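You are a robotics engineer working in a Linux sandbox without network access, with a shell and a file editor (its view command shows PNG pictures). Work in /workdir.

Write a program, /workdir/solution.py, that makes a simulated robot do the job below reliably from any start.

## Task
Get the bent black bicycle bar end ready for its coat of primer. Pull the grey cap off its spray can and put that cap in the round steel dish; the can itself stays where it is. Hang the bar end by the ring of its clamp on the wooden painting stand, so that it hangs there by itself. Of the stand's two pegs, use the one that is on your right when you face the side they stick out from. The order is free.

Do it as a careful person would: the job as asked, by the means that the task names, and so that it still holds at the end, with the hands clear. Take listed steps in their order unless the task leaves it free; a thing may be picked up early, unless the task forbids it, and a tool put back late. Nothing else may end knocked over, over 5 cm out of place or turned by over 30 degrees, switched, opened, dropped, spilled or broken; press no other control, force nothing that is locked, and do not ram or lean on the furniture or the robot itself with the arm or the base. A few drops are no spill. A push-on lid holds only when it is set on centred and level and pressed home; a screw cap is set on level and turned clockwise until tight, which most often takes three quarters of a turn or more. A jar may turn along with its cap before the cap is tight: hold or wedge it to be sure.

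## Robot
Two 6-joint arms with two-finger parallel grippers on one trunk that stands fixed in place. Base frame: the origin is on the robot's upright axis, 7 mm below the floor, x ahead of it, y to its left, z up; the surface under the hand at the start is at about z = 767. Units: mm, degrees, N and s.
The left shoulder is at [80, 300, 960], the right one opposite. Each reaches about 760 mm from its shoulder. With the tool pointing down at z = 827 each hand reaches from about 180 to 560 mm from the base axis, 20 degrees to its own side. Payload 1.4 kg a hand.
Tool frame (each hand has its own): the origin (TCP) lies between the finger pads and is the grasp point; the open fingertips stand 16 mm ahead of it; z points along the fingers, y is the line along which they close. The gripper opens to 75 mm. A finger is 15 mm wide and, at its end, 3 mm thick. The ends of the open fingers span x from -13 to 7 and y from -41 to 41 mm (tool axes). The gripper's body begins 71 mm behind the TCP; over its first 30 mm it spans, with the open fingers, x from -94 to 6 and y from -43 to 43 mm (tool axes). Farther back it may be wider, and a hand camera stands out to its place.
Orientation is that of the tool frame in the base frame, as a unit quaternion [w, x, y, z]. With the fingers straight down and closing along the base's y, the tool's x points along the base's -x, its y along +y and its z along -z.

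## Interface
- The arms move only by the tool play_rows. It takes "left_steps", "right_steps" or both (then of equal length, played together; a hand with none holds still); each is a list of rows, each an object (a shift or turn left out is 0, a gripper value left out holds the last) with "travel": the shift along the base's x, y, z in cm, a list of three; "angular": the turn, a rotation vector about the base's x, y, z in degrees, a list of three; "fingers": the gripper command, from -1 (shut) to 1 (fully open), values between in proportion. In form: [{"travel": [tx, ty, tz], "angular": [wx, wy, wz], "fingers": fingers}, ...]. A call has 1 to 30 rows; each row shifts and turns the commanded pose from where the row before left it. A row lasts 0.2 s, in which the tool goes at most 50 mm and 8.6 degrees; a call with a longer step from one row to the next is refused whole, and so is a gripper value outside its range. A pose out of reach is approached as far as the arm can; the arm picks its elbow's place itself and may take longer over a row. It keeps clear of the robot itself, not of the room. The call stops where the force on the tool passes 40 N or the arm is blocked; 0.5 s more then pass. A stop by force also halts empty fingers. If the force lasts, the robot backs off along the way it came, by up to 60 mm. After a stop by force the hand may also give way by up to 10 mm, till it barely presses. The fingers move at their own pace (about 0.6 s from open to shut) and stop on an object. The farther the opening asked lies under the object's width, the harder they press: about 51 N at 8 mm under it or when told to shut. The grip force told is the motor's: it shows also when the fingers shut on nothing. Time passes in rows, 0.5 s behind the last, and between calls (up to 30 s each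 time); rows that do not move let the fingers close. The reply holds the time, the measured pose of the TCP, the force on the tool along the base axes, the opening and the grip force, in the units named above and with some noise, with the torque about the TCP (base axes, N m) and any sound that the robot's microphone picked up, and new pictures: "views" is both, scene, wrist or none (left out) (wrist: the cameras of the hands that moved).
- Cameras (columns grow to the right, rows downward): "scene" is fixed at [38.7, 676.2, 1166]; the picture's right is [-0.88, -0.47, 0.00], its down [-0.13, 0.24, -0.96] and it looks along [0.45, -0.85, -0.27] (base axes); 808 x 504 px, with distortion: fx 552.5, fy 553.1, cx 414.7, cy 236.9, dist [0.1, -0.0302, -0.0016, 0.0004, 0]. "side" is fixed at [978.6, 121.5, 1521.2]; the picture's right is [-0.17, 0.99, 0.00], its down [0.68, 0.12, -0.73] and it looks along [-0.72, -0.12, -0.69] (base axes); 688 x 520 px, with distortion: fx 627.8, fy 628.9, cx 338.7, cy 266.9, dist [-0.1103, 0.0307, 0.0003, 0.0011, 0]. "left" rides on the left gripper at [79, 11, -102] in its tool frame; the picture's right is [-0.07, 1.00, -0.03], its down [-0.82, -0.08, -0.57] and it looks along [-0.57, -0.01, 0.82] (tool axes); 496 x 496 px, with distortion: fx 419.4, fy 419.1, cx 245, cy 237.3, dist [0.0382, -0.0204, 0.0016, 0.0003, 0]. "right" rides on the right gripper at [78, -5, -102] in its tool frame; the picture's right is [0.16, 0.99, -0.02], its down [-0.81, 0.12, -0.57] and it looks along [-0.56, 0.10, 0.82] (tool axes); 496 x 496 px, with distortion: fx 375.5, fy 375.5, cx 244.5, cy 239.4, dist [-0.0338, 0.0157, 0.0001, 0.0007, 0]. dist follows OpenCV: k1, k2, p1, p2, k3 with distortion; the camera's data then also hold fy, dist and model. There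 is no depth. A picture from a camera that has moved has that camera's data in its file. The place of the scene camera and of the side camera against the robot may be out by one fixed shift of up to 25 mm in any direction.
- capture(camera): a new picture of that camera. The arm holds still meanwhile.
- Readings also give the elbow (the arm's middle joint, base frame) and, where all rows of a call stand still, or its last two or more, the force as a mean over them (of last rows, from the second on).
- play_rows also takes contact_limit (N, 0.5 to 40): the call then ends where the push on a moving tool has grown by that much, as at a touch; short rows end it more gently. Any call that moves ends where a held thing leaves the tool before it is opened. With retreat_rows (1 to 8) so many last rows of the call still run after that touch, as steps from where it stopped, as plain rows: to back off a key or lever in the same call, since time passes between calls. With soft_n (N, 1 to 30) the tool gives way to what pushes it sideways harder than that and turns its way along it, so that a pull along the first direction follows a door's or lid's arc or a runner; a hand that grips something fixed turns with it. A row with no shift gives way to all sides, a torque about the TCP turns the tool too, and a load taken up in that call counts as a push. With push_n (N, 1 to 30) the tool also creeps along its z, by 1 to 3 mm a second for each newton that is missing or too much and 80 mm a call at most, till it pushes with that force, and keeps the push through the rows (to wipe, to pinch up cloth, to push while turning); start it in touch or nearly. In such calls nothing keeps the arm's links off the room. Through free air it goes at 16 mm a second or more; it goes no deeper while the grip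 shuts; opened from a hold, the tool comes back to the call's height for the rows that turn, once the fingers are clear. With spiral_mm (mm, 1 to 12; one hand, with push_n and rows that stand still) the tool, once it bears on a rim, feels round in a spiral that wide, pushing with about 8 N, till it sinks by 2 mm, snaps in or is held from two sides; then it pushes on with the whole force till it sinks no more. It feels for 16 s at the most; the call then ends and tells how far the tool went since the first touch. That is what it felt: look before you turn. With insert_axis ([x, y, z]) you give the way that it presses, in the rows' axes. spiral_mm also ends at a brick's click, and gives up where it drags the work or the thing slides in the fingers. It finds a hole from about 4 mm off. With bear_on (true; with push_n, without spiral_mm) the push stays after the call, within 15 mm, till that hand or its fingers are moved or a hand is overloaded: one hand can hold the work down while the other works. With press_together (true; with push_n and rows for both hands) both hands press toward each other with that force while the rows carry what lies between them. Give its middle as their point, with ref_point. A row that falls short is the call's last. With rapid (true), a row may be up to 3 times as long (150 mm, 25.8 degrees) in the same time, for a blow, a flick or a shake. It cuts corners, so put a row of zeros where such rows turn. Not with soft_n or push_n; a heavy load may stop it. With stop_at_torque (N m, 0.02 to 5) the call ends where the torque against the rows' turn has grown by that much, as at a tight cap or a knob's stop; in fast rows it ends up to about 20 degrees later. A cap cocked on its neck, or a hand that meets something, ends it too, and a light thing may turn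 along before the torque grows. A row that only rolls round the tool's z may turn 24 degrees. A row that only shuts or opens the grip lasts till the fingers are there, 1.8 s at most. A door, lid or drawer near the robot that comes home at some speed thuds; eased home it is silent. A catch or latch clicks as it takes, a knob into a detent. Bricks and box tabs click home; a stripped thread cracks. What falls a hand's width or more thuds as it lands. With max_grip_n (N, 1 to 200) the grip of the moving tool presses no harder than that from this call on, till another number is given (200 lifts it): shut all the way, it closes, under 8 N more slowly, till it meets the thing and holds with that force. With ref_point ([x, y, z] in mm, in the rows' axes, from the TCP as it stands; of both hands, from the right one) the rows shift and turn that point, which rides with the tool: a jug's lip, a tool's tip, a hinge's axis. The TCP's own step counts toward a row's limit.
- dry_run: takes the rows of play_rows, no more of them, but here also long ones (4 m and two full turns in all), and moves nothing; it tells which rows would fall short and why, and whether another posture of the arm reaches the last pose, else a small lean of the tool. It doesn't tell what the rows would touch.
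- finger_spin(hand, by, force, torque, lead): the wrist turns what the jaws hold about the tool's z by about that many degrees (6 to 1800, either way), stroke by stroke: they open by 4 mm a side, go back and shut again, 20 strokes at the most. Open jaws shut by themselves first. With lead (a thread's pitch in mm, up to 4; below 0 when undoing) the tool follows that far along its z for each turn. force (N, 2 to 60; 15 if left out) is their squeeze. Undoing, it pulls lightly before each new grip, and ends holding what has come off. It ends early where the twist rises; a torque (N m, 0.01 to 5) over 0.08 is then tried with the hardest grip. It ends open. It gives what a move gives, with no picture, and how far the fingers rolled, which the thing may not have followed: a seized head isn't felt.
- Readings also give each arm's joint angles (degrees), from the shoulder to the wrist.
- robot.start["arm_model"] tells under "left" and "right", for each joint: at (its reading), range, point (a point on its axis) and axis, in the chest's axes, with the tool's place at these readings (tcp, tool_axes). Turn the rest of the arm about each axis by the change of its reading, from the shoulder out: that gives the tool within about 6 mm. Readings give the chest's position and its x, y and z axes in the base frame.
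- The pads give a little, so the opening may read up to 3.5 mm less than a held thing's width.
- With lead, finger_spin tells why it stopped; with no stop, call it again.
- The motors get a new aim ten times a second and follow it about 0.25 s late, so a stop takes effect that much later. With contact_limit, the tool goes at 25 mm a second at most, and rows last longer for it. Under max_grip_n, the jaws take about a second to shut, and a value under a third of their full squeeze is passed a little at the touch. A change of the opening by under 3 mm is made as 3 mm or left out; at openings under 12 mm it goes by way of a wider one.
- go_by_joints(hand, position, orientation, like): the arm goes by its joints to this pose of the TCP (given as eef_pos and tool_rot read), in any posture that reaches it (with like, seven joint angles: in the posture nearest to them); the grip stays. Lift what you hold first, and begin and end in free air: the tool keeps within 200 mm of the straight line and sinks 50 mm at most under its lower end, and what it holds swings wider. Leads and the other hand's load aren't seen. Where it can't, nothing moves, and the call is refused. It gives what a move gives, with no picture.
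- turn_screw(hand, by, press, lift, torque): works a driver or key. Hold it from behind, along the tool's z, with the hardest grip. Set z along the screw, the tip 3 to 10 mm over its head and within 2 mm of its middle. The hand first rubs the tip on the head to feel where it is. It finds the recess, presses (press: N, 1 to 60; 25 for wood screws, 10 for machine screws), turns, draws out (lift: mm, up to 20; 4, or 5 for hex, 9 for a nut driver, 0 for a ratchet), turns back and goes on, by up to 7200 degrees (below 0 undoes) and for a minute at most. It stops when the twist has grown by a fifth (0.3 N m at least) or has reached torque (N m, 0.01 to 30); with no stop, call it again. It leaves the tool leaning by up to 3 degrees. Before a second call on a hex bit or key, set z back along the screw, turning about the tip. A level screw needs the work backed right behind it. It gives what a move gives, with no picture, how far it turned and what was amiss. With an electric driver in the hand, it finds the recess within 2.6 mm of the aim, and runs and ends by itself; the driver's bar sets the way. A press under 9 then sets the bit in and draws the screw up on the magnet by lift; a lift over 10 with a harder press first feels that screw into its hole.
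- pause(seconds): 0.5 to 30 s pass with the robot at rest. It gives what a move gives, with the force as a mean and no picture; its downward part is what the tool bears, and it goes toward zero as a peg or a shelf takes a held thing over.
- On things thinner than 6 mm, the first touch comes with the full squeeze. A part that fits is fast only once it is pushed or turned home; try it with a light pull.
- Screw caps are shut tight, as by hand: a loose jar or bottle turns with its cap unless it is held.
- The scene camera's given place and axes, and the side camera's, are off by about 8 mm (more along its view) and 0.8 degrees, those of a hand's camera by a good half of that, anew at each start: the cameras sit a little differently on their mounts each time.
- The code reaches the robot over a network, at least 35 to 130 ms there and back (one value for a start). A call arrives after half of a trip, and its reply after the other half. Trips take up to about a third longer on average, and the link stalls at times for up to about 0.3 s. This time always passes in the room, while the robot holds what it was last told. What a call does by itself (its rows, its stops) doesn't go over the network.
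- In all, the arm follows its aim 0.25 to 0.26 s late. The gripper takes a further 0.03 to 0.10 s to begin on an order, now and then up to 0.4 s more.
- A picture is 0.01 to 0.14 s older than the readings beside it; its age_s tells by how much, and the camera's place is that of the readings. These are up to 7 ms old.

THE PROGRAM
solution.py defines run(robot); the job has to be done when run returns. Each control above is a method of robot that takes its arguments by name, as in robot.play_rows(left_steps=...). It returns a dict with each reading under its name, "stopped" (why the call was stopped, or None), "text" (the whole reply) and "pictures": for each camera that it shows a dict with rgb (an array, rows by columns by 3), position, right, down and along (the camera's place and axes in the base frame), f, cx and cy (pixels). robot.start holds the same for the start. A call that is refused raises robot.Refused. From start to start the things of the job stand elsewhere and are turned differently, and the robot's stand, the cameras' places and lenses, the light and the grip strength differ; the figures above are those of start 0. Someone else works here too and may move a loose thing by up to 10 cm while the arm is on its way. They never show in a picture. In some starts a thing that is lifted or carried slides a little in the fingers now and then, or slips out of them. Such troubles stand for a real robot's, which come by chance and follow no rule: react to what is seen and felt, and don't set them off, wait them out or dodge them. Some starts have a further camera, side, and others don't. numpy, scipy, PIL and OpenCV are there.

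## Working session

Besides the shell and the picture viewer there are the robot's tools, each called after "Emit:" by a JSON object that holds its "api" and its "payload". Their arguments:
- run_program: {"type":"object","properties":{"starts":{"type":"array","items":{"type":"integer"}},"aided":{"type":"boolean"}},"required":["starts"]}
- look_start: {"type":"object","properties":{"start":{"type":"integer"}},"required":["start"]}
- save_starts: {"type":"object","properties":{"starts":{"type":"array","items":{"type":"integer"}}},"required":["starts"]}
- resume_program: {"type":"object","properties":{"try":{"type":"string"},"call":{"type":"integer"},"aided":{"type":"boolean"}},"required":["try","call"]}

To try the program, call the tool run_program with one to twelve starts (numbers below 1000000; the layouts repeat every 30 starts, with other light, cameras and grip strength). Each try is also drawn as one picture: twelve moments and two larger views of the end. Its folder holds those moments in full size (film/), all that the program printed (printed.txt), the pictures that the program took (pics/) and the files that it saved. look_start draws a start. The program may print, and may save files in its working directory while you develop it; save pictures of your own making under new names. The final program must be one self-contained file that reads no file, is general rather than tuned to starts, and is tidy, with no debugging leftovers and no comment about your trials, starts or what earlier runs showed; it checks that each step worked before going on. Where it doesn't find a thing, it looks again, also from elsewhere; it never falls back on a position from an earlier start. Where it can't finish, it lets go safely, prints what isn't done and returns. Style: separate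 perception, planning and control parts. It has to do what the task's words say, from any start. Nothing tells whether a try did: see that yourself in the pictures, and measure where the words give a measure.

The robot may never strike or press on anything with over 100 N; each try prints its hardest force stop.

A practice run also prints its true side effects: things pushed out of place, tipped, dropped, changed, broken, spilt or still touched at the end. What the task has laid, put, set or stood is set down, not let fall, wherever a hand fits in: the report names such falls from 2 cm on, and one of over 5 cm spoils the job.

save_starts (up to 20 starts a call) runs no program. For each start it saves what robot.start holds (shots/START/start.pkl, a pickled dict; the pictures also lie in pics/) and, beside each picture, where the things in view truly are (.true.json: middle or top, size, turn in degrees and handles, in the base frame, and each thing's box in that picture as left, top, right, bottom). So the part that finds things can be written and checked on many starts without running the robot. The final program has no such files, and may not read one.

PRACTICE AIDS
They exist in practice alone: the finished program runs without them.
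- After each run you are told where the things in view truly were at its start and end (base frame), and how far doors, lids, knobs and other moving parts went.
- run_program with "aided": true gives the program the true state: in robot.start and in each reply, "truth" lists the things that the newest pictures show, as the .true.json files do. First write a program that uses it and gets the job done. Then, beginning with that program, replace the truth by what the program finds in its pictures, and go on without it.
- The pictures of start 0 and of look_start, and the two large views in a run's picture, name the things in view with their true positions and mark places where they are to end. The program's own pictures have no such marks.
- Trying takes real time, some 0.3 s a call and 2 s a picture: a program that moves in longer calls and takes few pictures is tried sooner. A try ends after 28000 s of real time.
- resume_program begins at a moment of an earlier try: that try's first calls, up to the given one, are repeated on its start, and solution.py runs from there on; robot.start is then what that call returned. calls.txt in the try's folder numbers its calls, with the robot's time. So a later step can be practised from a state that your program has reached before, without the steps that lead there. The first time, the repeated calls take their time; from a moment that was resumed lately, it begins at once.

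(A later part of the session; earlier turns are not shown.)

```bash
cd /workdir && cat src/h_job.py
```

```text
from g_control import *

# ======================================================================================
# The job.
# ======================================================================================

ATTEMPTS = 6
CAN_SQUEEZE, CAP_SQUEEZE, BAR_SQUEEZE = 45, 32, 200  # N
HARDEST_PULL = 38                                    # N
SHALLOWEST_GRIP = 14.0                               # the held tube's axis, along the fingers from the TCP

# The left hand's lookouts (x, y, z, azimuth, tilt); the right hand's are their mirror images.
LOOKOUTS = [(260, 290, 1040, 35, 16), (270, 175, 1035, 28, 14), (300, 170, 1070, -15, 30),
            (240, 140, 1060, -55, 22), (245, 390, 1035, -12, 15)]
FURTHER_LOOKOUTS = [(240, 440, 1035, 55, 14), (290, 380, 1070, 32, 18), (330, 330, 1100, 3, 28),
                    (290, 130, 1040, -38, 9), (300, 240, 1050, -12, 12)]
PARKING = (280, 370, 1060, 15, 15)


def lookout(arm, x, y, z, azimuth, tilt):
    side = np.sign(arm.base[1])
    return make_pose([x, side * y, z], tool_axes(side * azimuth, tilt))


class Worker:
    """Both arms and the scene: safe travel, and looking for things."""

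    def __init__(self, robot):
        self.robot, self.scene = robot, Scene()
        self.things = self.scene.things
        left, right = self.arms = [Arm(robot, hand) for hand in HANDS]
        left.partner, right.partner = right, left

    def space(self, arm):
        return Space(self.scene, arm, arm.partner.bulk(), width=arm.width, load=arm.load)

    def travel(self, arm, pose):
        way = self.space(arm).route(pose)
        if way is None:
            raise Setback(f"there is no free way for the {arm.hand} arm")
        arm.glide(way, 25.0 if arm.load else 35.0)

    def park(self, arm):
        pose = lookout(arm, *PARKING)
        if length(arm.miss(pose)) > 20:
            self.travel(arm, pose)

    def rise(self, arm, height):
        """Lifts the tool straight up to a height, tilting it outward only as far as its reach needs."""
        start, poses, tilt = arm.pose, [], 0.0
        axis = np.cross(bearing(outward(arm, origin(start))), Z)
        for lift in np.arange(15.0, height - start[2, 3] + 15, 15.0):
            for tilt in np.arange(tilt, 45.0, 2.0):
                pose = nudged(start, np.zeros(3), np.r_[Z * lift, axis * tilt])
                if arm.reserve(arm.angles_for(pose)) > 3:
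                    poses.append(pose)
                    break
        if poses:
            arm.move(*poses, pace=25.0)

    def view(self, arm):
        view = HandView(arm.picture(), arm, arm.angles, arm.width)
        view.screens = [*self.things.values(),
                        *(Thing(each.load.shape, each.pose @ each.load.pose) for each in self.arms if each.load)]
        view.balls = np.vstack(arm.partner.balls(arm.partner.angles, arm.partner.width))
        return view

    def follow_load(self, arm):
        """Sees how the load lies in the hand, and gives that view."""
        view = self.view(arm)
        if not track_load(view, arm.load):
            raise LoadAmiss(f"what the {arm.hand} hand holds does not show")
        return view

    def glance(self, arm, name):
        """Corrects a thing's pose from where the arm is; it must not have moved much."""
        before = self.things[name].middle
        if not self.scene.update(self.view(arm), name, within=130):
            raise Setback(f"the {name} does not show where it was")
        if length(self.things[name].middle - before) > 20:
            raise Setback(f"the {name} has moved")

    def inspect(self, name, arms):
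        """Takes a good look at a thing with one of these arms, and seeks it if it is gone."""
        if name not in self.things:
            self.things[name] = Thing(self.scene.kind(name).shape, make_pose(np.r_[WORK_MIDDLE, 0]))
        for within in (150, WORK_HALF):
            for arm in arms:
                if within < WORK_HALF:
                    found = plan_inspection(self.scene, arm, arm.partner.bulk(), self.things[name])
                    poses = [viewpoint.pose for viewpoint in found[:16:15]]
                else:
                    poses = [lookout(arm, *place) for place in LOOKOUTS + FURTHER_LOOKOUTS]
                for pose in poses:
                    if self.space(arm).risk(pose) < 0.6:
                        self.travel(arm, pose)
                        arm.open()
                        view = self.view(arm)
                        if self.scene.update(view, name, within):
                            self.scene.refresh(view)
                            return self.things[name]
                self.park(arm)
        raise Setback(f"the {name} is not to be found")

    def loaded_arm(self):
        return next((arm for arm in self.arms if arm.load), None)

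    def take(self, arm, name, grip, opening, squeeze, width):
        """Picks a thing up from the table."""
        thing = self.things[name]
        self.park(arm.partner)
        self.travel(arm, grip.on(thing, 1))
        arm.settle(grip.on(thing, 1), tolerance=3.0)
        self.glance(arm, name)
        arm.open(opening)
        arm.way_out = [grip.on(thing, 1)]
        arm.settle(grip.on(thing, 0.4), tolerance=2.0)
        self.glance(arm, name)
        arm.settle(grip.on(thing, 0.15), tolerance=2.0)
        arm.nudge(grip.on(thing))
        if thing.shape is BAR:
            arm.open(BAR_PARTING)
            arm.set_down(grip.on(thing))
        if not arm.close(squeeze, width):
            raise Setback(f"the fingers missed the {name}")
        arm.take_up(self.things.pop(name))
        arm.withdraw()
        self.follow_load(arm)

    def lay_down(self, arm, name, place):
        """Takes the load to a place, sets it down there and lets go."""
        self.travel(arm, shifted(place, Z * 60) @ inverse(arm.load.pose))
        track_load(self.view(arm), arm.load)
        pose = place @ inverse(arm.load.pose)
        arm.way_out = [shifted(pose, Z * 65)]
        arm.settle(shifted(pose, Z * 12), tolerance=2.5)
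        if not arm.set_down(pose):
            raise Setback(f"the {name} met nothing to rest on")
        self.things[name] = Thing(arm.load.shape, arm.pose @ arm.load.pose)
        arm.load, arm.way_out = None, [shifted(arm.pose, Z * 65)]
        arm.withdraw()

    def get_clear(self, name):
        """Withdraws both hands, the upper one first, and notes where the named thing has fallen."""
        for arm in sorted(self.arms, key=lambda arm: -arm.pose[2, 3]):
            with suppress(Setback):
                arm.withdraw()
            if arm.lost:
                self.things[name], arm.lost = arm.lost, None

    def empty_hands(self, name):
        """Lays the named thing on the table if it is still held."""
        arm = self.loaded_arm()
        place = arm and cheapest(putting_places(self.scene, arm, name))
        if place:
            with suppress(Setback):
                self.park(arm.partner)
                self.lay_down(arm, name, place.pose)
            self.get_clear(name)


class Step:
    """A part of the job. Its attempt returns once it is seen to have worked, or raises a Setback."""
    goal, name = "", ""  # what it is to achieve, and the thing that it carries

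    def __init__(self, worker):
        self.worker, self.scene, self.things = worker, worker.scene, worker.things


class SurveyStep(Step):
    """Finds the things and the table, and calibrates both arms on them."""
    goal = "finding the things"

    def attempt(self):
        worker, views = self.worker, []
        for arm in worker.arms:
            worker.rise(arm, 1030)
            arm.open()
            worker.park(arm)
        for places in (LOOKOUTS, FURTHER_LOOKOUTS):
            views += [view for arm in worker.arms for view in self.look_round(arm, places)]
            self.scene.survey(views)
            if {*CAN_NAMES, "dish", "stand", "bar end"} <= self.things.keys():
                break
        if "stand" not in self.things:
            raise Setback("the stand is not to be seen")

    def look_round(self, arm, places):
        """Looks from the lookouts; from the first pictures it learns how the camera sits and sees."""
        shots = []
        for place in places:
            self.worker.travel(arm, lookout(arm, *place))
            shots.append((arm.picture(), arm.angles))
        self.worker.park(arm)
        if arm.table_colour is None:
            arm.mount = calibrate_mount([picture for picture, _ in shots], arm.mount)
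        views = [HandView(picture, arm, angles, FULLY_OPEN) for picture, angles in shots]
        arm.table_colour = np.median(np.vstack([view.table_colours() for view in views]), axis=0)
        return views


class CapStep(Step):
    """Pulls the grey cap off its can and puts it in the dish."""
    goal, name = "putting the grey cap in the dish", "cap"
    squeeze = CAP_SQUEEZE

    def attempt(self):
        arm = self.worker.loaded_arm()
        if not arm and "cap" in self.things:
            if self.is_done(self.worker.arms[::-1]):
                return
            arm = self.pick_up()
        arm = arm or self.uncap()
        self.worker.park(arm.partner)
        self.worker.follow_load(arm)
        if self.dish_pose(arm) is None:
            arm = self.hand_over(arm)
        self.put_in_dish(arm)
        if not self.is_done([arm, arm.partner]):
            raise Setback("the cap is not in the dish")

    def is_done(self, arms):
        cap = self.worker.inspect("cap", arms)
        offset = cap.middle - origin(self.worker.inspect("dish", arms).pose)
        return length(offset[:2]) < 45 and offset[2] < 58

    def uncap(self):
        worker = self.worker
        if "dish" not in self.things:
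            worker.inspect("dish", worker.arms[::-1])
        can = worker.inspect("grey can", worker.arms)
        plan = plan_uncapping(self.scene, worker.arms, can, self.things["dish"])
        if not plan:
            raise Setback("the hands cannot both get at the grey can")
        holder, hold, taker, take = plan
        worker.park(taker)
        self.reach_round(holder, hold, can)
        if not holder.close(CAN_SQUEEZE, 2 * CAN_WALL.radius):
            raise Setback("the fingers missed the can")
        self.reach_round(taker, take, can)
        if not taker.close(self.squeeze, 2 * CAP_RADIUS):
            raise Setback("the fingers missed the cap")
        seat = can.pose @ make_pose(Z * CAP_SEAT)
        in_hand = inverse(taker.pose) @ seat
        if not self.pull(holder, taker):
            self.squeeze += 8
            raise Setback("the cap does not come off")
        can.shape = BARE_CAN
        if not taker.holds(2 * CAP_RADIUS):
            self.things["cap"] = Thing(CAP, seat)
            raise Setback("the cap slipped from the fingers")
        taker.take_up(Thing(CAP, taker.pose @ in_hand))
        taker.withdraw()
        holder.withdraw()
        return taker

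    def reach_round(self, arm, grip, can):
        """Brings the open fingers round the can or its cap, steering by the hand's camera."""
        self.worker.travel(arm, grip.on(can, 1))
        arm.open()
        for away in (1, 0.65):
            arm.settle(grip.on(can, away), tolerance=2.5)
            self.worker.glance(arm, "grey can")
            arm.way_out = [grip.on(can, 1)]
        arm.settle(grip.on(can, 0.65), tolerance=1.0)
        arm.move(grip.on(can), pace=5.0)
        if length(arm.miss(grip.on(can))) > 3:
            arm.settle(grip.on(can), tolerance=3.0)

    def pull(self, holder, taker):
        """Pulls the cap up ever harder, with the can pressed down as hard. Tells whether it came off."""
        held, taken, start = holder.angles, taker.angles, taker.pose[2, 3] - holder.pose[2, 3]

        def is_off():
            risen = taker.pose[2, 3] - holder.pose[2, 3] - start
            return "pop" in taker.heard or risen > 25 and taker.holds(2 * CAP_RADIUS)

        with suppress(Setback):
            for force in np.arange(2.0, HARDEST_PULL, 1.5):
                taker.play([taker.straining(Z * force, taken)] * 2, [holder.straining(-Z * force, held)] * 2)
                if is_off() or not taker.holds(2 * CAP_RADIUS):
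                    break
        came_off = is_off()
        if not came_off:
            taker.relax()
        holder.relax()
        return came_off

    def pick_up(self):
        """Takes up the cap where it has come to lie."""
        plan = plan_loose_cap(self.scene, self.worker.arms, self.things["cap"], self.things["dish"])
        if not plan:
            raise Setback("the cap lies out of reach")
        arm, grip = plan
        self.worker.take(arm, "cap", grip, FULLY_OPEN, CAP_SQUEEZE, 2 * CAP_RADIUS)
        return arm

    def hand_over(self, arm):
        """Passes the cap to the other hand by way of the table."""
        place = plan_relay(self.scene, arm, arm.partner, self.things["dish"])
        if not place:
            raise Setback("the dish is out of reach")
        self.worker.lay_down(arm, "cap", place.pose)
        self.worker.park(arm)
        self.worker.inspect("cap", [arm.partner, arm])
        return self.pick_up()

    def put_in_dish(self, arm):
        def target():
            pose = self.dish_pose(arm)
            if pose is None:
                raise Setback(f"the dish is out of the {arm.hand} arm's reach")
            return pose

        worker, dish = self.worker, self.things["dish"]
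        for height in (110, 60):
            before = dish.middle
            worker.travel(arm, shifted(target(), Z * height))
            if not self.scene.update(worker.follow_load(arm), "dish", within=130) or length(dish.middle - before) > 9:
                worker.inspect("dish", [arm.partner])
                worker.park(arm.partner)
        worker.lay_down(arm, "cap", target() @ arm.load.pose)

    def dish_pose(self, arm):
        return cheapest(dish_places(self.scene, arm, self.things["dish"], arm.load, arm.pose))


class BarStep(Step):
    """Hangs the bar end by its ring on the stand's right peg."""
    goal, name = "hanging the bar end on the right peg", "bar end"
    detour_cost = 0.35

    def attempt(self):
        worker = self.worker
        arm = worker.loaded_arm()
        if arm:
            worker.park(arm.partner)
            worker.park(arm)
            worker.inspect("stand", [arm.partner])
        elif self.is_done(worker.arms[::-1]):
            return
        arm = arm or self.pick_up()
        self.hang(arm)
        if not self.is_done([arm.partner, arm]):
            raise Setback("the bar end does not hang on the peg")

    def ring_offset(self):
        """Where the ring was last known to be, in the peg's frame."""
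        return apply(inverse(self.things["stand"].pose @ RIGHT_PEG), origin(self.things["bar end"].pose))

    def is_done(self, arms):
        """Whether the bar end, if it has left the hand at the peg, is seen to hang there by itself."""
        if not {"stand", "bar end"} <= self.things.keys() or length(self.ring_offset() - Y * 40) > 55:
            return False
        for arm in arms:
            self.worker.park(arm)
        self.worker.robot.pause(seconds=5)
        self.worker.inspect("stand", arms)
        self.worker.inspect("bar end", arms)
        across, depth, height = self.ring_offset()
        return np.hypot(across, height) < 20 and depth > 0

    def pick_up(self):
        """Takes the bar end so that it can be hung, first laying it down elsewhere if need be."""
        worker = self.worker
        stand = worker.inspect("stand", worker.arms[::-1])
        arms = worker.arms
        for _ in range(4):
            worker.park(arms[1])
            bar = worker.inspect("bar end", arms)
            plan = plan_bar(self.scene, worker.arms, bar, stand, self.detour_cost)
            if not plan:
                break
            arm, grip, place = plan
            worker.take(arm, "bar end", grip, BAR_OPENING, BAR_SQUEEZE, 2 * TUBE_RADIUS)
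            if not place:
                return arm
            worker.lay_down(arm, "bar end", place.pose)
            self.detour_cost += 0.6
            arms = [arm, arm.partner]
        raise Setback("no grip on the bar end lets it reach the peg")

    def plan(self, arm):
        if gripped_axis(arm.load)[0][2] > SHALLOWEST_GRIP:
            raise LoadAmiss("the bar end has slid to the fingertips")
        hanging = plan_hanging(self.scene, arm, self.things["stand"], arm.load)[1]
        if not hanging:
            raise LoadAmiss("the bar end cannot be hung as it lies in the hand")
        return hanging

    def hang(self, arm):
        worker, stand = self.worker, self.things["stand"]
        worker.park(arm.partner)
        arm.partner.open()
        for _ in range(3):
            hanging, ring = self.plan(arm), origin(arm.load.pose)
            worker.travel(arm, hanging.tool(stand, arm.load, RING_BEFORE))
            worker.follow_load(arm)
            if length(origin(arm.load.pose) - ring) < 8:
                break
        posts = plan_watching(self.scene, arm.partner, arm, stand, hanging)
        if not posts:
            raise LoadAmiss("the free hand cannot get a view of the peg")
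        self.line_up(arm, hanging, posts)
        self.thread(arm, hanging, posts)
        self.let_go(arm, hanging)

    def line_up(self, arm, hanging, posts):
        """Brings the ring just before the peg's tip, till it is seen to lie round the peg's axis."""
        def go(depth):
            arm.settle(hanging.tool(self.things["stand"], arm.load, depth), origin(arm.load.pose))

        go(RING_BEFORE)
        self.measure(arm, posts)
        go(RING_BEFORE + 8)
        for allowed in (2.5, 3.0, 3.5, 4.0):
            go(-RING_HALF - 8)
            if self.measure(arm, posts)[0] < allowed:
                return
        raise Setback("the ring does not come in line with the peg")

    def thread(self, arm, hanging, posts):
        """Slides the ring along the peg, watching that it goes freely."""
        stand = self.things["stand"]
        for depths in ([-RING_HALF, -2], [RING_HALF + 4, hanging.depth]):
            arm.way_out = [hanging.tool(stand, arm.load, RING_BEFORE)]
            for depth in depths:
                pose = hanging.tool(stand, arm.load, depth)
                arm.move(pose, pace=4.0)
                if length(arm.miss(pose, origin(arm.load.pose))) > 8:
                    raise Setback("the ring does not slide along the peg")
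            aside, reached = self.measure(arm, posts)
            if aside > PEG_PLAY + 5 or reached < depths[-1] - 8:
                raise Setback("the ring has missed the peg")

    def let_go(self, arm, hanging):
        """Turns the bar end towards the plumb, lowers its ring onto the peg and leaves it there."""
        def tool(swing):
            return hanging.tool(self.things["stand"], arm.load, hanging.depth, swing)

        for swing in np.arange(hanging.threading - 10, hanging.parting - 1, -10):
            arm.way_out.insert(0, tool(swing + 10))
            arm.move(tool(swing), pace=8.0)
        arm.nudge(shifted(tool(hanging.parting), -Z * PEG_PLAY))
        self.things["bar end"] = Thing(BAR, ring_on_peg(self.things["stand"], hanging.depth, 0))
        arm.load, arm.way_out = None, [arm.pose @ make_pose(hanging.leaving)]
        arm.withdraw()

    def measure(self, arm, posts):
        """Looks from the other hand's posts how far the ring is from the peg's axis, and how far along it."""
        worker, stand, watcher, views = self.worker, self.things["stand"], arm.partner, []
        for post in sorted(posts, key=lambda post: length(watcher.miss(post))):
            if length(watcher.miss(post)) > 15:
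                worker.travel(watcher, post)
            views.append(worker.view(watcher))
        if not relate_ring_to_peg(worker.follow_load(arm), views, arm.load, stand):
            raise Setback("ring and peg do not show")
        ring = apply(inverse(stand.pose @ RIGHT_PEG) @ arm.pose, origin(arm.load.pose))
        return length(ring[[0, 2]]), ring[1]


def carry_out(worker, step):
    """Attempts a step till it has worked, getting clear after each setback. Tells whether it has."""
    for _ in range(ATTEMPTS):
        try:
            step.attempt()
            return True
        except Setback as setback:
            print(f"Setback in {step.goal}: {setback}.")
            worker.get_clear(step.name)
            if isinstance(setback, LoadAmiss):
                worker.empty_hands(step.name)
    worker.empty_hands(step.name)
    return False


def run(robot):
    worker = Worker(robot)
    steps = [CapStep(worker), BarStep(worker)]
    surveyed = carry_out(worker, SurveyStep(worker))
    undone = [step.goal for step in steps if not (surveyed and carry_out(worker, step))]
    for arm in worker.arms:
        with suppress(Setback):
            worker.park(arm)
    print("Not done: " + "; ".join(undone) + "." if undone else "The job is done.")
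```

```bash
cd /workdir && cat src/e_scene.py
```

```text
from d_view import *

# ======================================================================================
# Perception: finding the things and keeping track of them with the hands' cameras.
# ======================================================================================

NOMINAL_TABLE = 762.0
WORK_MIDDLE, WORK_HALF = np.array([480.0, 100.0]), 660.0
CAN_NAMES = ("grey can", "blue can", "red can")

# How far a pose may be out: three shifts and three turns.
UNCALIBRATED = np.array([20, 20, 15, 2.5, 2.5, 10])
ON_TABLE = np.array([7, 7, 3, 1, 1, 4])
LOOSE = np.array([7, 7, 7, 4, 4, 4])
IN_HAND = np.array([4, 2, 4, 2, 5, 2])
ELSEWHERE = np.array([6, 6, 6, 3, 3, 3])
CAMERA_PLAY = np.array([1.2, 1.2, 1.2, 0.3, 0.3, 0.3])

# How far an arm's readings may be out: those of its six joints, and its TCP's at the start.
ARM_ERRORS = np.array([0.4, 0.4, 0.4, 2.5, 2.5, 2.5, 1.5, 1.5, 1.5])


def camera_pose(picture):
    return make_pose(picture["position"], square_axes(picture["right"], picture["down"], picture["along"]))


def calibrate_mount(pictures, mount):
    """The camera's true place on the hand, from where the open fingers show in its pictures."""
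    views = [View(picture, mount) for picture in pictures]
    shifts = grid(12.75, 1.5, dimensions=3)
    scores = sum(edge_scores(view, OpenFingers, np.eye(4), shifts, 3) for view in views)

    def sightings(unknowns):
        pose = nudged(np.eye(4), OpenFingers.middle, unknowns * [4, 4, 4, 0.2, 0.2, 0.2])
        return [(view, OpenFingers, pose) for view in views]

    unknowns = fit_edges(sightings, 6, (8, 5, 3, 2), [make_pose(shifts[scores.argmax()])] * len(views))
    return inverse(sightings(unknowns)[0][2]) @ mount


class HandView(View):
    """A hand camera's picture, without the parts that the hand itself takes up."""

    def __init__(self, picture, limb, angles, width):
        self.limb, self.angles, self.tool = limb, angles, limb.pose_at(angles)
        super().__init__(picture, self.tool @ limb.mount)
        for corners in (*both_fingers(np.vstack([FINGER_OUTLINE, FINGER_ROOT]), width),
                        list(itertools.product((-90, 8), (-95, 95), (-63, -85))),
                        list(itertools.product((0, 8), (-95, 95), (-63, -110)))):
            self.cover(apply(self.tool, corners), 4)

    def relocate(self):
        """Takes up the arm's present calibration."""
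        self.tool = self.limb.pose_at(self.angles)
        self.pose = self.tool @ self.limb.mount
        self.eye = origin(self.pose)

    def table_colours(self):
        cells = self.cells(self.project(grid(160, 8) * [1, 2.5, 1] + [500, 0, NOMINAL_TABLE]))
        return self.rgb[cells][self.clear[cells]]

    @cached_property
    def tones(self):
        """Each pixel's brightness and warmth (red against blue), both relative to the table's."""
        relative = (np.maximum(cv2.GaussianBlur(self.rgb, None, 1.5), 0) + 3) / (self.limb.table_colour + 3)
        return relative.mean(axis=2), np.log(relative[..., 0] / relative[..., 2])

    def plainness(self, points):
        """1 where points of the table show as bare, 0 where they do not, -1 where they are hidden."""
        cells = self.cells(self.project(points))
        bright, warm = (tone[cells] for tone in self.tones)
        plain = (bright > 0.35) & (abs(warm) < 0.25) & (self.edge_map(1).max(axis=0)[cells] < 0.62)
        hidden = np.any([screen.hides(self.eye, points, 8.0) for screen in self.screens], axis=0)
        return np.where(self.clear[cells] & ~hidden, plain, -1)

    def moved(self, tool):
        """The matrix that brings things to where they seem to be if the tool is truly at this pose."""
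        return self.tool @ inverse(tool)


def ramp(values, low, high):
    return np.clip((values - low) / (high - low), 0, 1)


@dataclass
class Kind:
    """What a search needs to know of a thing."""
    shape: Shape
    attitudes: list      # the ways in which it can rest at the origin of a level top
    patches: np.ndarray  # points at which it shows its paint
    paint: callable      # (brightness, warmth) -> 0 to 1
    support: float       # the least support and
    seen: float          # the least share in view at which it counts as found
    spread: np.ndarray   # how far it may be from where it is expected

    def painted(self, view, paint, points):
        cells = view.cells(view.project(points))
        shown = view.clear[cells]
        return (paint[cells] * shown).sum(axis=-1) / np.maximum(shown.sum(axis=-1), 0.4 * len(self.patches))

    def accepts(self, match):
        paint = self.painted(match.view, self.paint(*match.view.tones), apply(match.pose, self.patches))
        return match.support > self.support and match.seen > self.seen and paint > 0.5


def turned_round(poses, step, span=360):
    return [upright((0, 0, 0), yaw) @ pose for pose in poses for yaw in range(0, span, step)]


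def lying_bar(roll):
    axes = rotation(Y * 2) @ rotation(X * roll)
    return make_pose(Z * 16.5 - axes @ BAR.middle * [1, 1, 0], axes)


KINDS = {
    "can": Kind(CAN, [np.eye(4)], np.linspace(Z * 55, Z * 95, 6),
                lambda bright, warm: ramp(bright, 0.3, 0.6) * ramp(abs(warm), 0.6, 0.35), 0.48, 0.35, ON_TABLE),
    "dish": Kind(dish_shape(73), [np.eye(4)], grid(45, 30) + Z * 41,
                 lambda bright, warm: ramp(bright, 0.2, 0.4) * ramp(abs(warm), 0.6, 0.35), 0.56, 0.55, ON_TABLE),
    "stand": Kind(STAND, turned_round([np.eye(4)], 6),
                  np.vstack([grid(150, 75) * [1, 0.5, 1] + Z * 15, grid(130, 87)[:, [0, 2, 1]] + [0, 54, 150]]),
                  lambda bright, warm: ramp(warm, 0.0, 0.22), 0.52, 0.3, ON_TABLE),
    "bar end": Kind(BAR, turned_round([lying_bar(0), lying_bar(180)], 9), BAR.balls[2:, :3],
                    lambda bright, warm: ramp(bright, 0.7, 0.4), 0.55, 0.45, LOOSE),
    "cap": Kind(CAP, [make_pose(Z * CAP_HALF)] + turned_round([make_pose(Z * CAP_RADIUS, rotation(X * 90))], 12, 180),
                grid(18, 18, dimensions=3),
                lambda bright, warm: ramp(bright, 0.15, 0.35) * ramp(abs(warm + 0.2), 0.55, 0.3), 0.5, 0.5, LOOSE),
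}


def highest(hits, count):
    return sorted(hits, key=lambda hit: -hit[0])[:count]


def search(view, kind, centre, half, spread):
    """The matches of a kind of thing that rests within a level square, the best first."""
    paint = kind.paint(*view.tones)
    cell = max(30.0, 0.3 * np.ptp(kind.patches, axis=0).max())
    waist = apply(kind.attitudes[0], kind.patches[0]) * Z
    hits = []
    for spot in centre + grid(half, 2 * cell):
        shifts = grid(cell * 1.1, np.clip(length(spot - view.eye) / 65, cell / 7, cell / 4))
        cells = view.cells(view.project(spot + waist + shifts))
        if spot[0] < 80 or length(spot - view.eye) > 900 or (paint[cells] * view.clear[cells]).mean() < 0.1:
            continue
        here = []
        for pose in (shifted(attitude, spot) for attitude in kind.attitudes):
            painted = kind.painted(view, paint, apply(pose, kind.patches) + shifts[:, None])
            likely = painted > 0.6
            if likely.any():
                scores = edge_scores(view, kind.shape, pose, shifts[likely], 4) * painted[likely]
                here.append((scores.max(), shifted(pose, shifts[likely][scores.argmax()])))
        hits += highest(here, 3)
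    matches = [refine(view, Thing(kind.shape, pose), spread, pose) for score, pose in highest(hits, 9) if score > 0.04]
    return sorted(filter(kind.accepts, matches), key=lambda match: -match.merit)


def can_name(match):
    """Tells the cans apart by the colour of their cap and shoulder."""
    cells = match.view.cells(match.view.project(apply(match.pose, grid(18, 9, dimensions=3) + Z * 180)))
    shown = match.view.clear[cells]
    if shown.sum() < 8:
        return None
    warmth = np.median(match.view.tones[1][cells][shown])
    return "red can" if warmth > 0.45 else "blue can" if warmth < -0.7 else "grey can"


def may_be(match, name):
    return match.shape is not CAN or can_name(match) in (name, None)


def agree(match, other, within):
    """Whether two matches can be of the same thing."""
    return length(match.middle - other.middle) < within and length(difference(match.pose, other.pose)[1]) < within / 3


def agreeing(matches):
    """The best group of sure matches, from more than one picture, that are roughly at one pose."""
    sure = [match for match in matches if match.support > 0.63]
    groups = [list({other.view: other for other in sure[::-1] if agree(match, other, 75)}.values())[::-1]
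              for match in sure]
    return max((group for group in groups if len(group) > 1), default=[],
               key=lambda group: sum(match.merit ** 2 for match in group))


class Scene:
    """The table's height and the things on it by name, as last seen."""

    def __init__(self):
        self.table, self.things = NOMINAL_TABLE, {}
        self.spots = np.empty((0, 3))    # places among the things at which something could be laid down
        self.clutter = np.empty((0, 3))  # points round about them that are not known to be bare table

    def kind(self, name):
        kind = KINDS["can" if name in CAN_NAMES else name]
        return replace(kind, shape=self.things[name].shape) if name in self.things else kind

    def candidates(self, views, spread):
        """By name, all the matches in the pictures that may be of that thing, the best first."""
        found = {}
        for view, name in itertools.product(views, ("can", "stand", "dish", "bar end")):
            for match in search(view, self.kind(name), np.r_[WORK_MIDDLE, self.table], WORK_HALF, spread):
                found.setdefault(can_name(match) if name == "can" else name, []).append(match)
        return {name: sorted(matches, key=lambda match: -match.merit) for name, matches in found.items() if name}

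    def survey(self, views):
        """Calibrates the arms on the surest matches, then places each thing where the pictures agree best."""
        self.things.clear()
        self.calibrate(views, {name: agreeing(matches) for name, matches in self.candidates(views, UNCALIBRATED).items()})
        self.calibrate(views, {name: self.elect(views, name, matches)
                               for name, matches in self.candidates(views, ON_TABLE).items()})
        if self.things:
            self.map_table(views)

    def elect(self, views, name, candidates):
        """The matches, in all pictures, of the candidate that they bear out best."""
        most, elected = 0.2, []
        for rank, candidate in enumerate(candidates):
            if not any(agree(candidate, better, 25) for better in candidates[:rank]):
                thing = Thing(candidate.shape, self.levelled(name, candidate))
                matches = [refine(view, thing, ON_TABLE, thing.pose) for view in views
                           if Match(view, thing.shape, thing.pose).seen > 0.25]
                matches = [match for match in matches if may_be(match, name)]
                votes = sum(match.seen * max(match.support - 0.45, -0.12) for match in matches)
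                if votes > most:
                    most, elected = votes, [match for match in matches if match.support > 0.5]
        return elected

    def map_table(self, views):
        """Finds where, among the things, the table is bare."""
        feet = [apply(thing.pose, origin(solid.pose))[:2] for thing in self.things.values() for solid in thing.shape.solids]
        hull = cv2.convexHull(np.float32(feet))
        points = np.r_[WORK_MIDDLE, self.table] + grid(WORK_HALF, 10)
        within = np.array([cv2.pointPolygonTest(hull, tuple(point[:2]), True) for point in points])
        bare = (within > -70) & (np.max([view.plainness(points) for view in views], axis=0) != 0)
        self.spots = points[(within > -45) & (np.rint((points - points[0]) / 10) % 3 == 0).all(axis=1)]
        self.clutter = points[~bare & (within > -180)]

    def update(self, view, name, within):
        """Looks for a thing where it was last seen, then within a distance. Tells if it is found."""
        thing, kind = self.things[name], self.kind(name)
        resting = track(view, Thing(thing.shape, self.levelled(name, thing)), ON_TABLE)
        as_last = track(view, thing, kind.spread)
        match = resting if resting.merit > as_last.merit - 0.04 else as_last
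        matches = [match] if match.support > kind.support and match.seen > 0.25 else []
        if not matches or match.support < 0.62:
            matches += search(view, kind, np.r_[thing.middle[:2], self.table], within, kind.spread)
            perched = [track(view, Thing(thing.shape, pose), LOOSE) for pose in self.perches(name)]
            matches += [match for match in perched if match.support > 0.58 and match.seen > 0.45]
        matches = [match for match in matches if may_be(match, name)]
        if matches:
            thing.pose = max(matches, key=lambda match: match.merit).pose
        return bool(matches)

    def perches(self, name):
        """The poses off the table in which a thing may come to rest."""
        stand, can, dish = map(self.things.get, ("stand", "grey can", "dish"))
        if name == "bar end" and stand:
            return [shifted(ring_on_peg(stand, depth, 0), -Z * PEG_PLAY) for depth in (15, 33, 51, 69)]
        if name == "cap":
            askew = [can.pose @ make_pose(Z * CAP_SEAT + 10 * side, rotation(12 * np.cross(Z, side)))
                     for side in (0 * X, X, Y, -X, -Y)]
            return askew + [dish.pose @ shifted(pose, Z * DISH_FLOOR) for pose in KINDS["cap"].attitudes[::2]]
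        return []

    def refresh(self, view):
        """Follows up the tall things that the picture should show where they were, but does not."""
        for name, thing in self.things.items():
            if thing.shape in (CAN, STAND) and Match(view, thing.shape, thing.pose).seen > 0.5 \
                    and track(view, thing, ON_TABLE).support < 0.4:
                found = search(view, self.kind(name), np.r_[thing.middle[:2], self.table], 150, ON_TABLE)
                thing.pose = next((match.pose for match in found if match.support > 0.65
                                   and (match.shape is STAND or can_name(match) == name)), thing.pose)

    def calibrate(self, views, groups):
        """From each thing's group of matches, places the things and the table and finds the arms' errors."""
        groups = {name: group for name, group in groups.items() if group}
        pairs = [(name, match) for name, group in groups.items() for match in group]
        if not pairs:
            return
        limbs = list(dict.fromkeys(view.limb for view in views))
        sizes = {**dict.fromkeys(groups, 3), **dict.fromkeys(views, 6), **dict.fromkeys(limbs, 9)}
        ends = 2 + np.cumsum(list(sizes.values()))
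        slots = {key: slice(end - size, end) for (key, size), end in zip(sizes.items(), ends)}
        resting = {name: self.levelled(name, group[0]) for name, group in groups.items()}

        def errors(limb, unknowns):
            offsets, shift = np.split(unknowns[slots[limb]] * ARM_ERRORS, [6])
            return offsets, shift + origin(limb.tool) - origin(limb.forward(limb.at + offsets)[2])

        def placed(name, unknowns):
            values = np.insert(unknowns[slots[name]] * [30, 30, 10], 2, [0, 0, 0])
            return shifted(nudged(resting[name], groups[name][0].shape.middle, values), Z * 10 * unknowns[0])

        def sightings(unknowns):
            sized = {"dish": np.diag([1 + 0.06 * unknowns[1]] * 3 + [1])}
            poses = {name: placed(name, unknowns) @ sized.get(name, np.eye(4)) for name in groups}
            tools = {view: view.limb.pose_at(view.angles, errors(view.limb, unknowns)) for view in views}
            moves = {view: view.moved(nudged(tools[view], np.zeros(3), unknowns[slots[view]] * CAMERA_PLAY))
                     for view in views}
            return [(match.view, match.shape, moves[match.view] @ poses[name]) for name, match in pairs]

        best = fit_edges(sightings, ends[-1], (8, 5, 3, 3), [match.pose for _, match in pairs])
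        self.table += 10 * best[0]
        for limb in limbs:
            limb.errors = errors(limb, best)
        self.things.clear()
        for name, group in groups.items():
            shape = group[0].shape
            if name == "dish":
                shape = dish_shape(shape.solids[0].radius * (1 + 0.06 * best[1]))
            self.things[name] = Thing(shape, placed(name, best))
        for view in views:
            view.relocate()
            view.screens = list(self.things.values())

    def levelled(self, name, thing):
        """The thing's pose as it must be if it rests squarely on the table."""
        attitude = max(self.kind(name).attitudes, key=lambda attitude: attitude[2, :3] @ thing.pose[2, :3])
        turn = thing.pose[:3, :3] @ attitude[:3, :3].T
        pose = upright(Z * self.table, heading(turn[:, 0])) @ attitude
        return shifted(pose, (thing.middle - apply(pose, thing.shape.middle)) * [1, 1, 0])


def gripped_axis(load):
    """The point nearest to the fingertips on the axis of a held thing, and that axis."""
    tips = Z * 8
    rod = min(load.shape.solids, key=lambda rod: rod.distance(apply(inverse(load.pose @ rod.pose), tips)))
    axis, middle = (load.pose @ rod.pose)[:3, 2:].T
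    return middle + axis * (axis @ (tips - middle)), axis


def slid_matches(view, load):
    """Matches of a held thing that may have slid and turned a good way between the fingers."""
    pivot, axis = gripped_axis(load)
    shifts, hits = grid(20, 2)[:, [0, 2, 1]] @ view.tool[:3, :3].T, []
    for pitch, roll in itertools.product(range(-48, 49, 4), range(-36, 37, 6) if load.shape is BAR else [0]):
        pose = view.tool @ turn_about(pivot, Y * pitch) @ turn_about(pivot, axis * roll) @ load.pose
        scores = edge_scores(view, load.shape, pose, shifts, 7)
        hits.append((scores.max(), shifted(pose, shifts[scores.argmax()])))
    return [refine(view, Thing(load.shape, inverse(view.tool) @ pose), IN_HAND, pose, view.tool)
            for _, pose in highest(hits, 6)]


def track_load(view, load):
    """Follows the held thing in the hand's own picture, if it has plainly slid. Tells whether it is made out."""
    match = Match(view, load.shape, view.tool @ load.pose)
    for rival in (refine(view, load, IN_HAND, match.pose, view.tool), track(view, load, IN_HAND, view.tool)):
        if rival.support > match.support + 0.08:
            match = rival
    if match.support < 0.62:
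        rival = max(slid_matches(view, load), key=lambda rival: rival.support)
        if rival.support > max(match.support + 0.12, 0.58):
            match = rival
    if match.support > 0.4:
        load.pose = inverse(view.tool) @ match.pose
    return match.support > 0.4


def relate_ring_to_peg(own_view, other_views, load, stand):
    """Corrects the held bar end's pose and the stand's, as they are for the hand that holds it,
    with that hand's picture and the other hand's. Tells how many of the latter showed both."""
    held = Thing(BAR, own_view.tool @ load.pose)
    matches = [Match(own_view, BAR, held.pose), track(own_view, stand, ELSEWHERE * [1, 1, 1, 0.3, 0.3, 0.3])]
    matches = [match for match in matches if match.support > 0.4]
    witnesses = []
    for view in other_views:
        pair = [track(view, held, ELSEWHERE), track(view, stand, ELSEWHERE * [1, 1, 1, 0.3, 0.3, 0.3])]
        if min(match.support for match in pair) > 0.35:
            matches += pair
            witnesses.append(view)
    if not witnesses:
        return 0

    def corrected(unknowns):
        return (nudged(load.pose, BAR.middle, unknowns[:6] * IN_HAND),
                nudged(stand.pose, origin(RIGHT_PEG), unknowns[6:12] * [4, 4, 4, 1, 1, 1]))

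    def sightings(unknowns):
        in_hand, standing = corrected(unknowns)
        poses = {BAR: own_view.tool @ in_hand, STAND: standing}
        moves = {view: view.moved(nudged(view.tool, np.zeros(3), play * 3 * CAMERA_PLAY))
                 for view, play in zip(witnesses, unknowns[12:].reshape(-1, 6))}
        return [(match.view, match.shape, moves.get(match.view, np.eye(4)) @ poses[match.shape])
                for match in matches]

    load.pose, stand.pose = corrected(
        fit_edges(sightings, 12 + 6 * len(witnesses), (5, 4, 3, 3), [match.pose for match in matches]))
    return len(witnesses)
```

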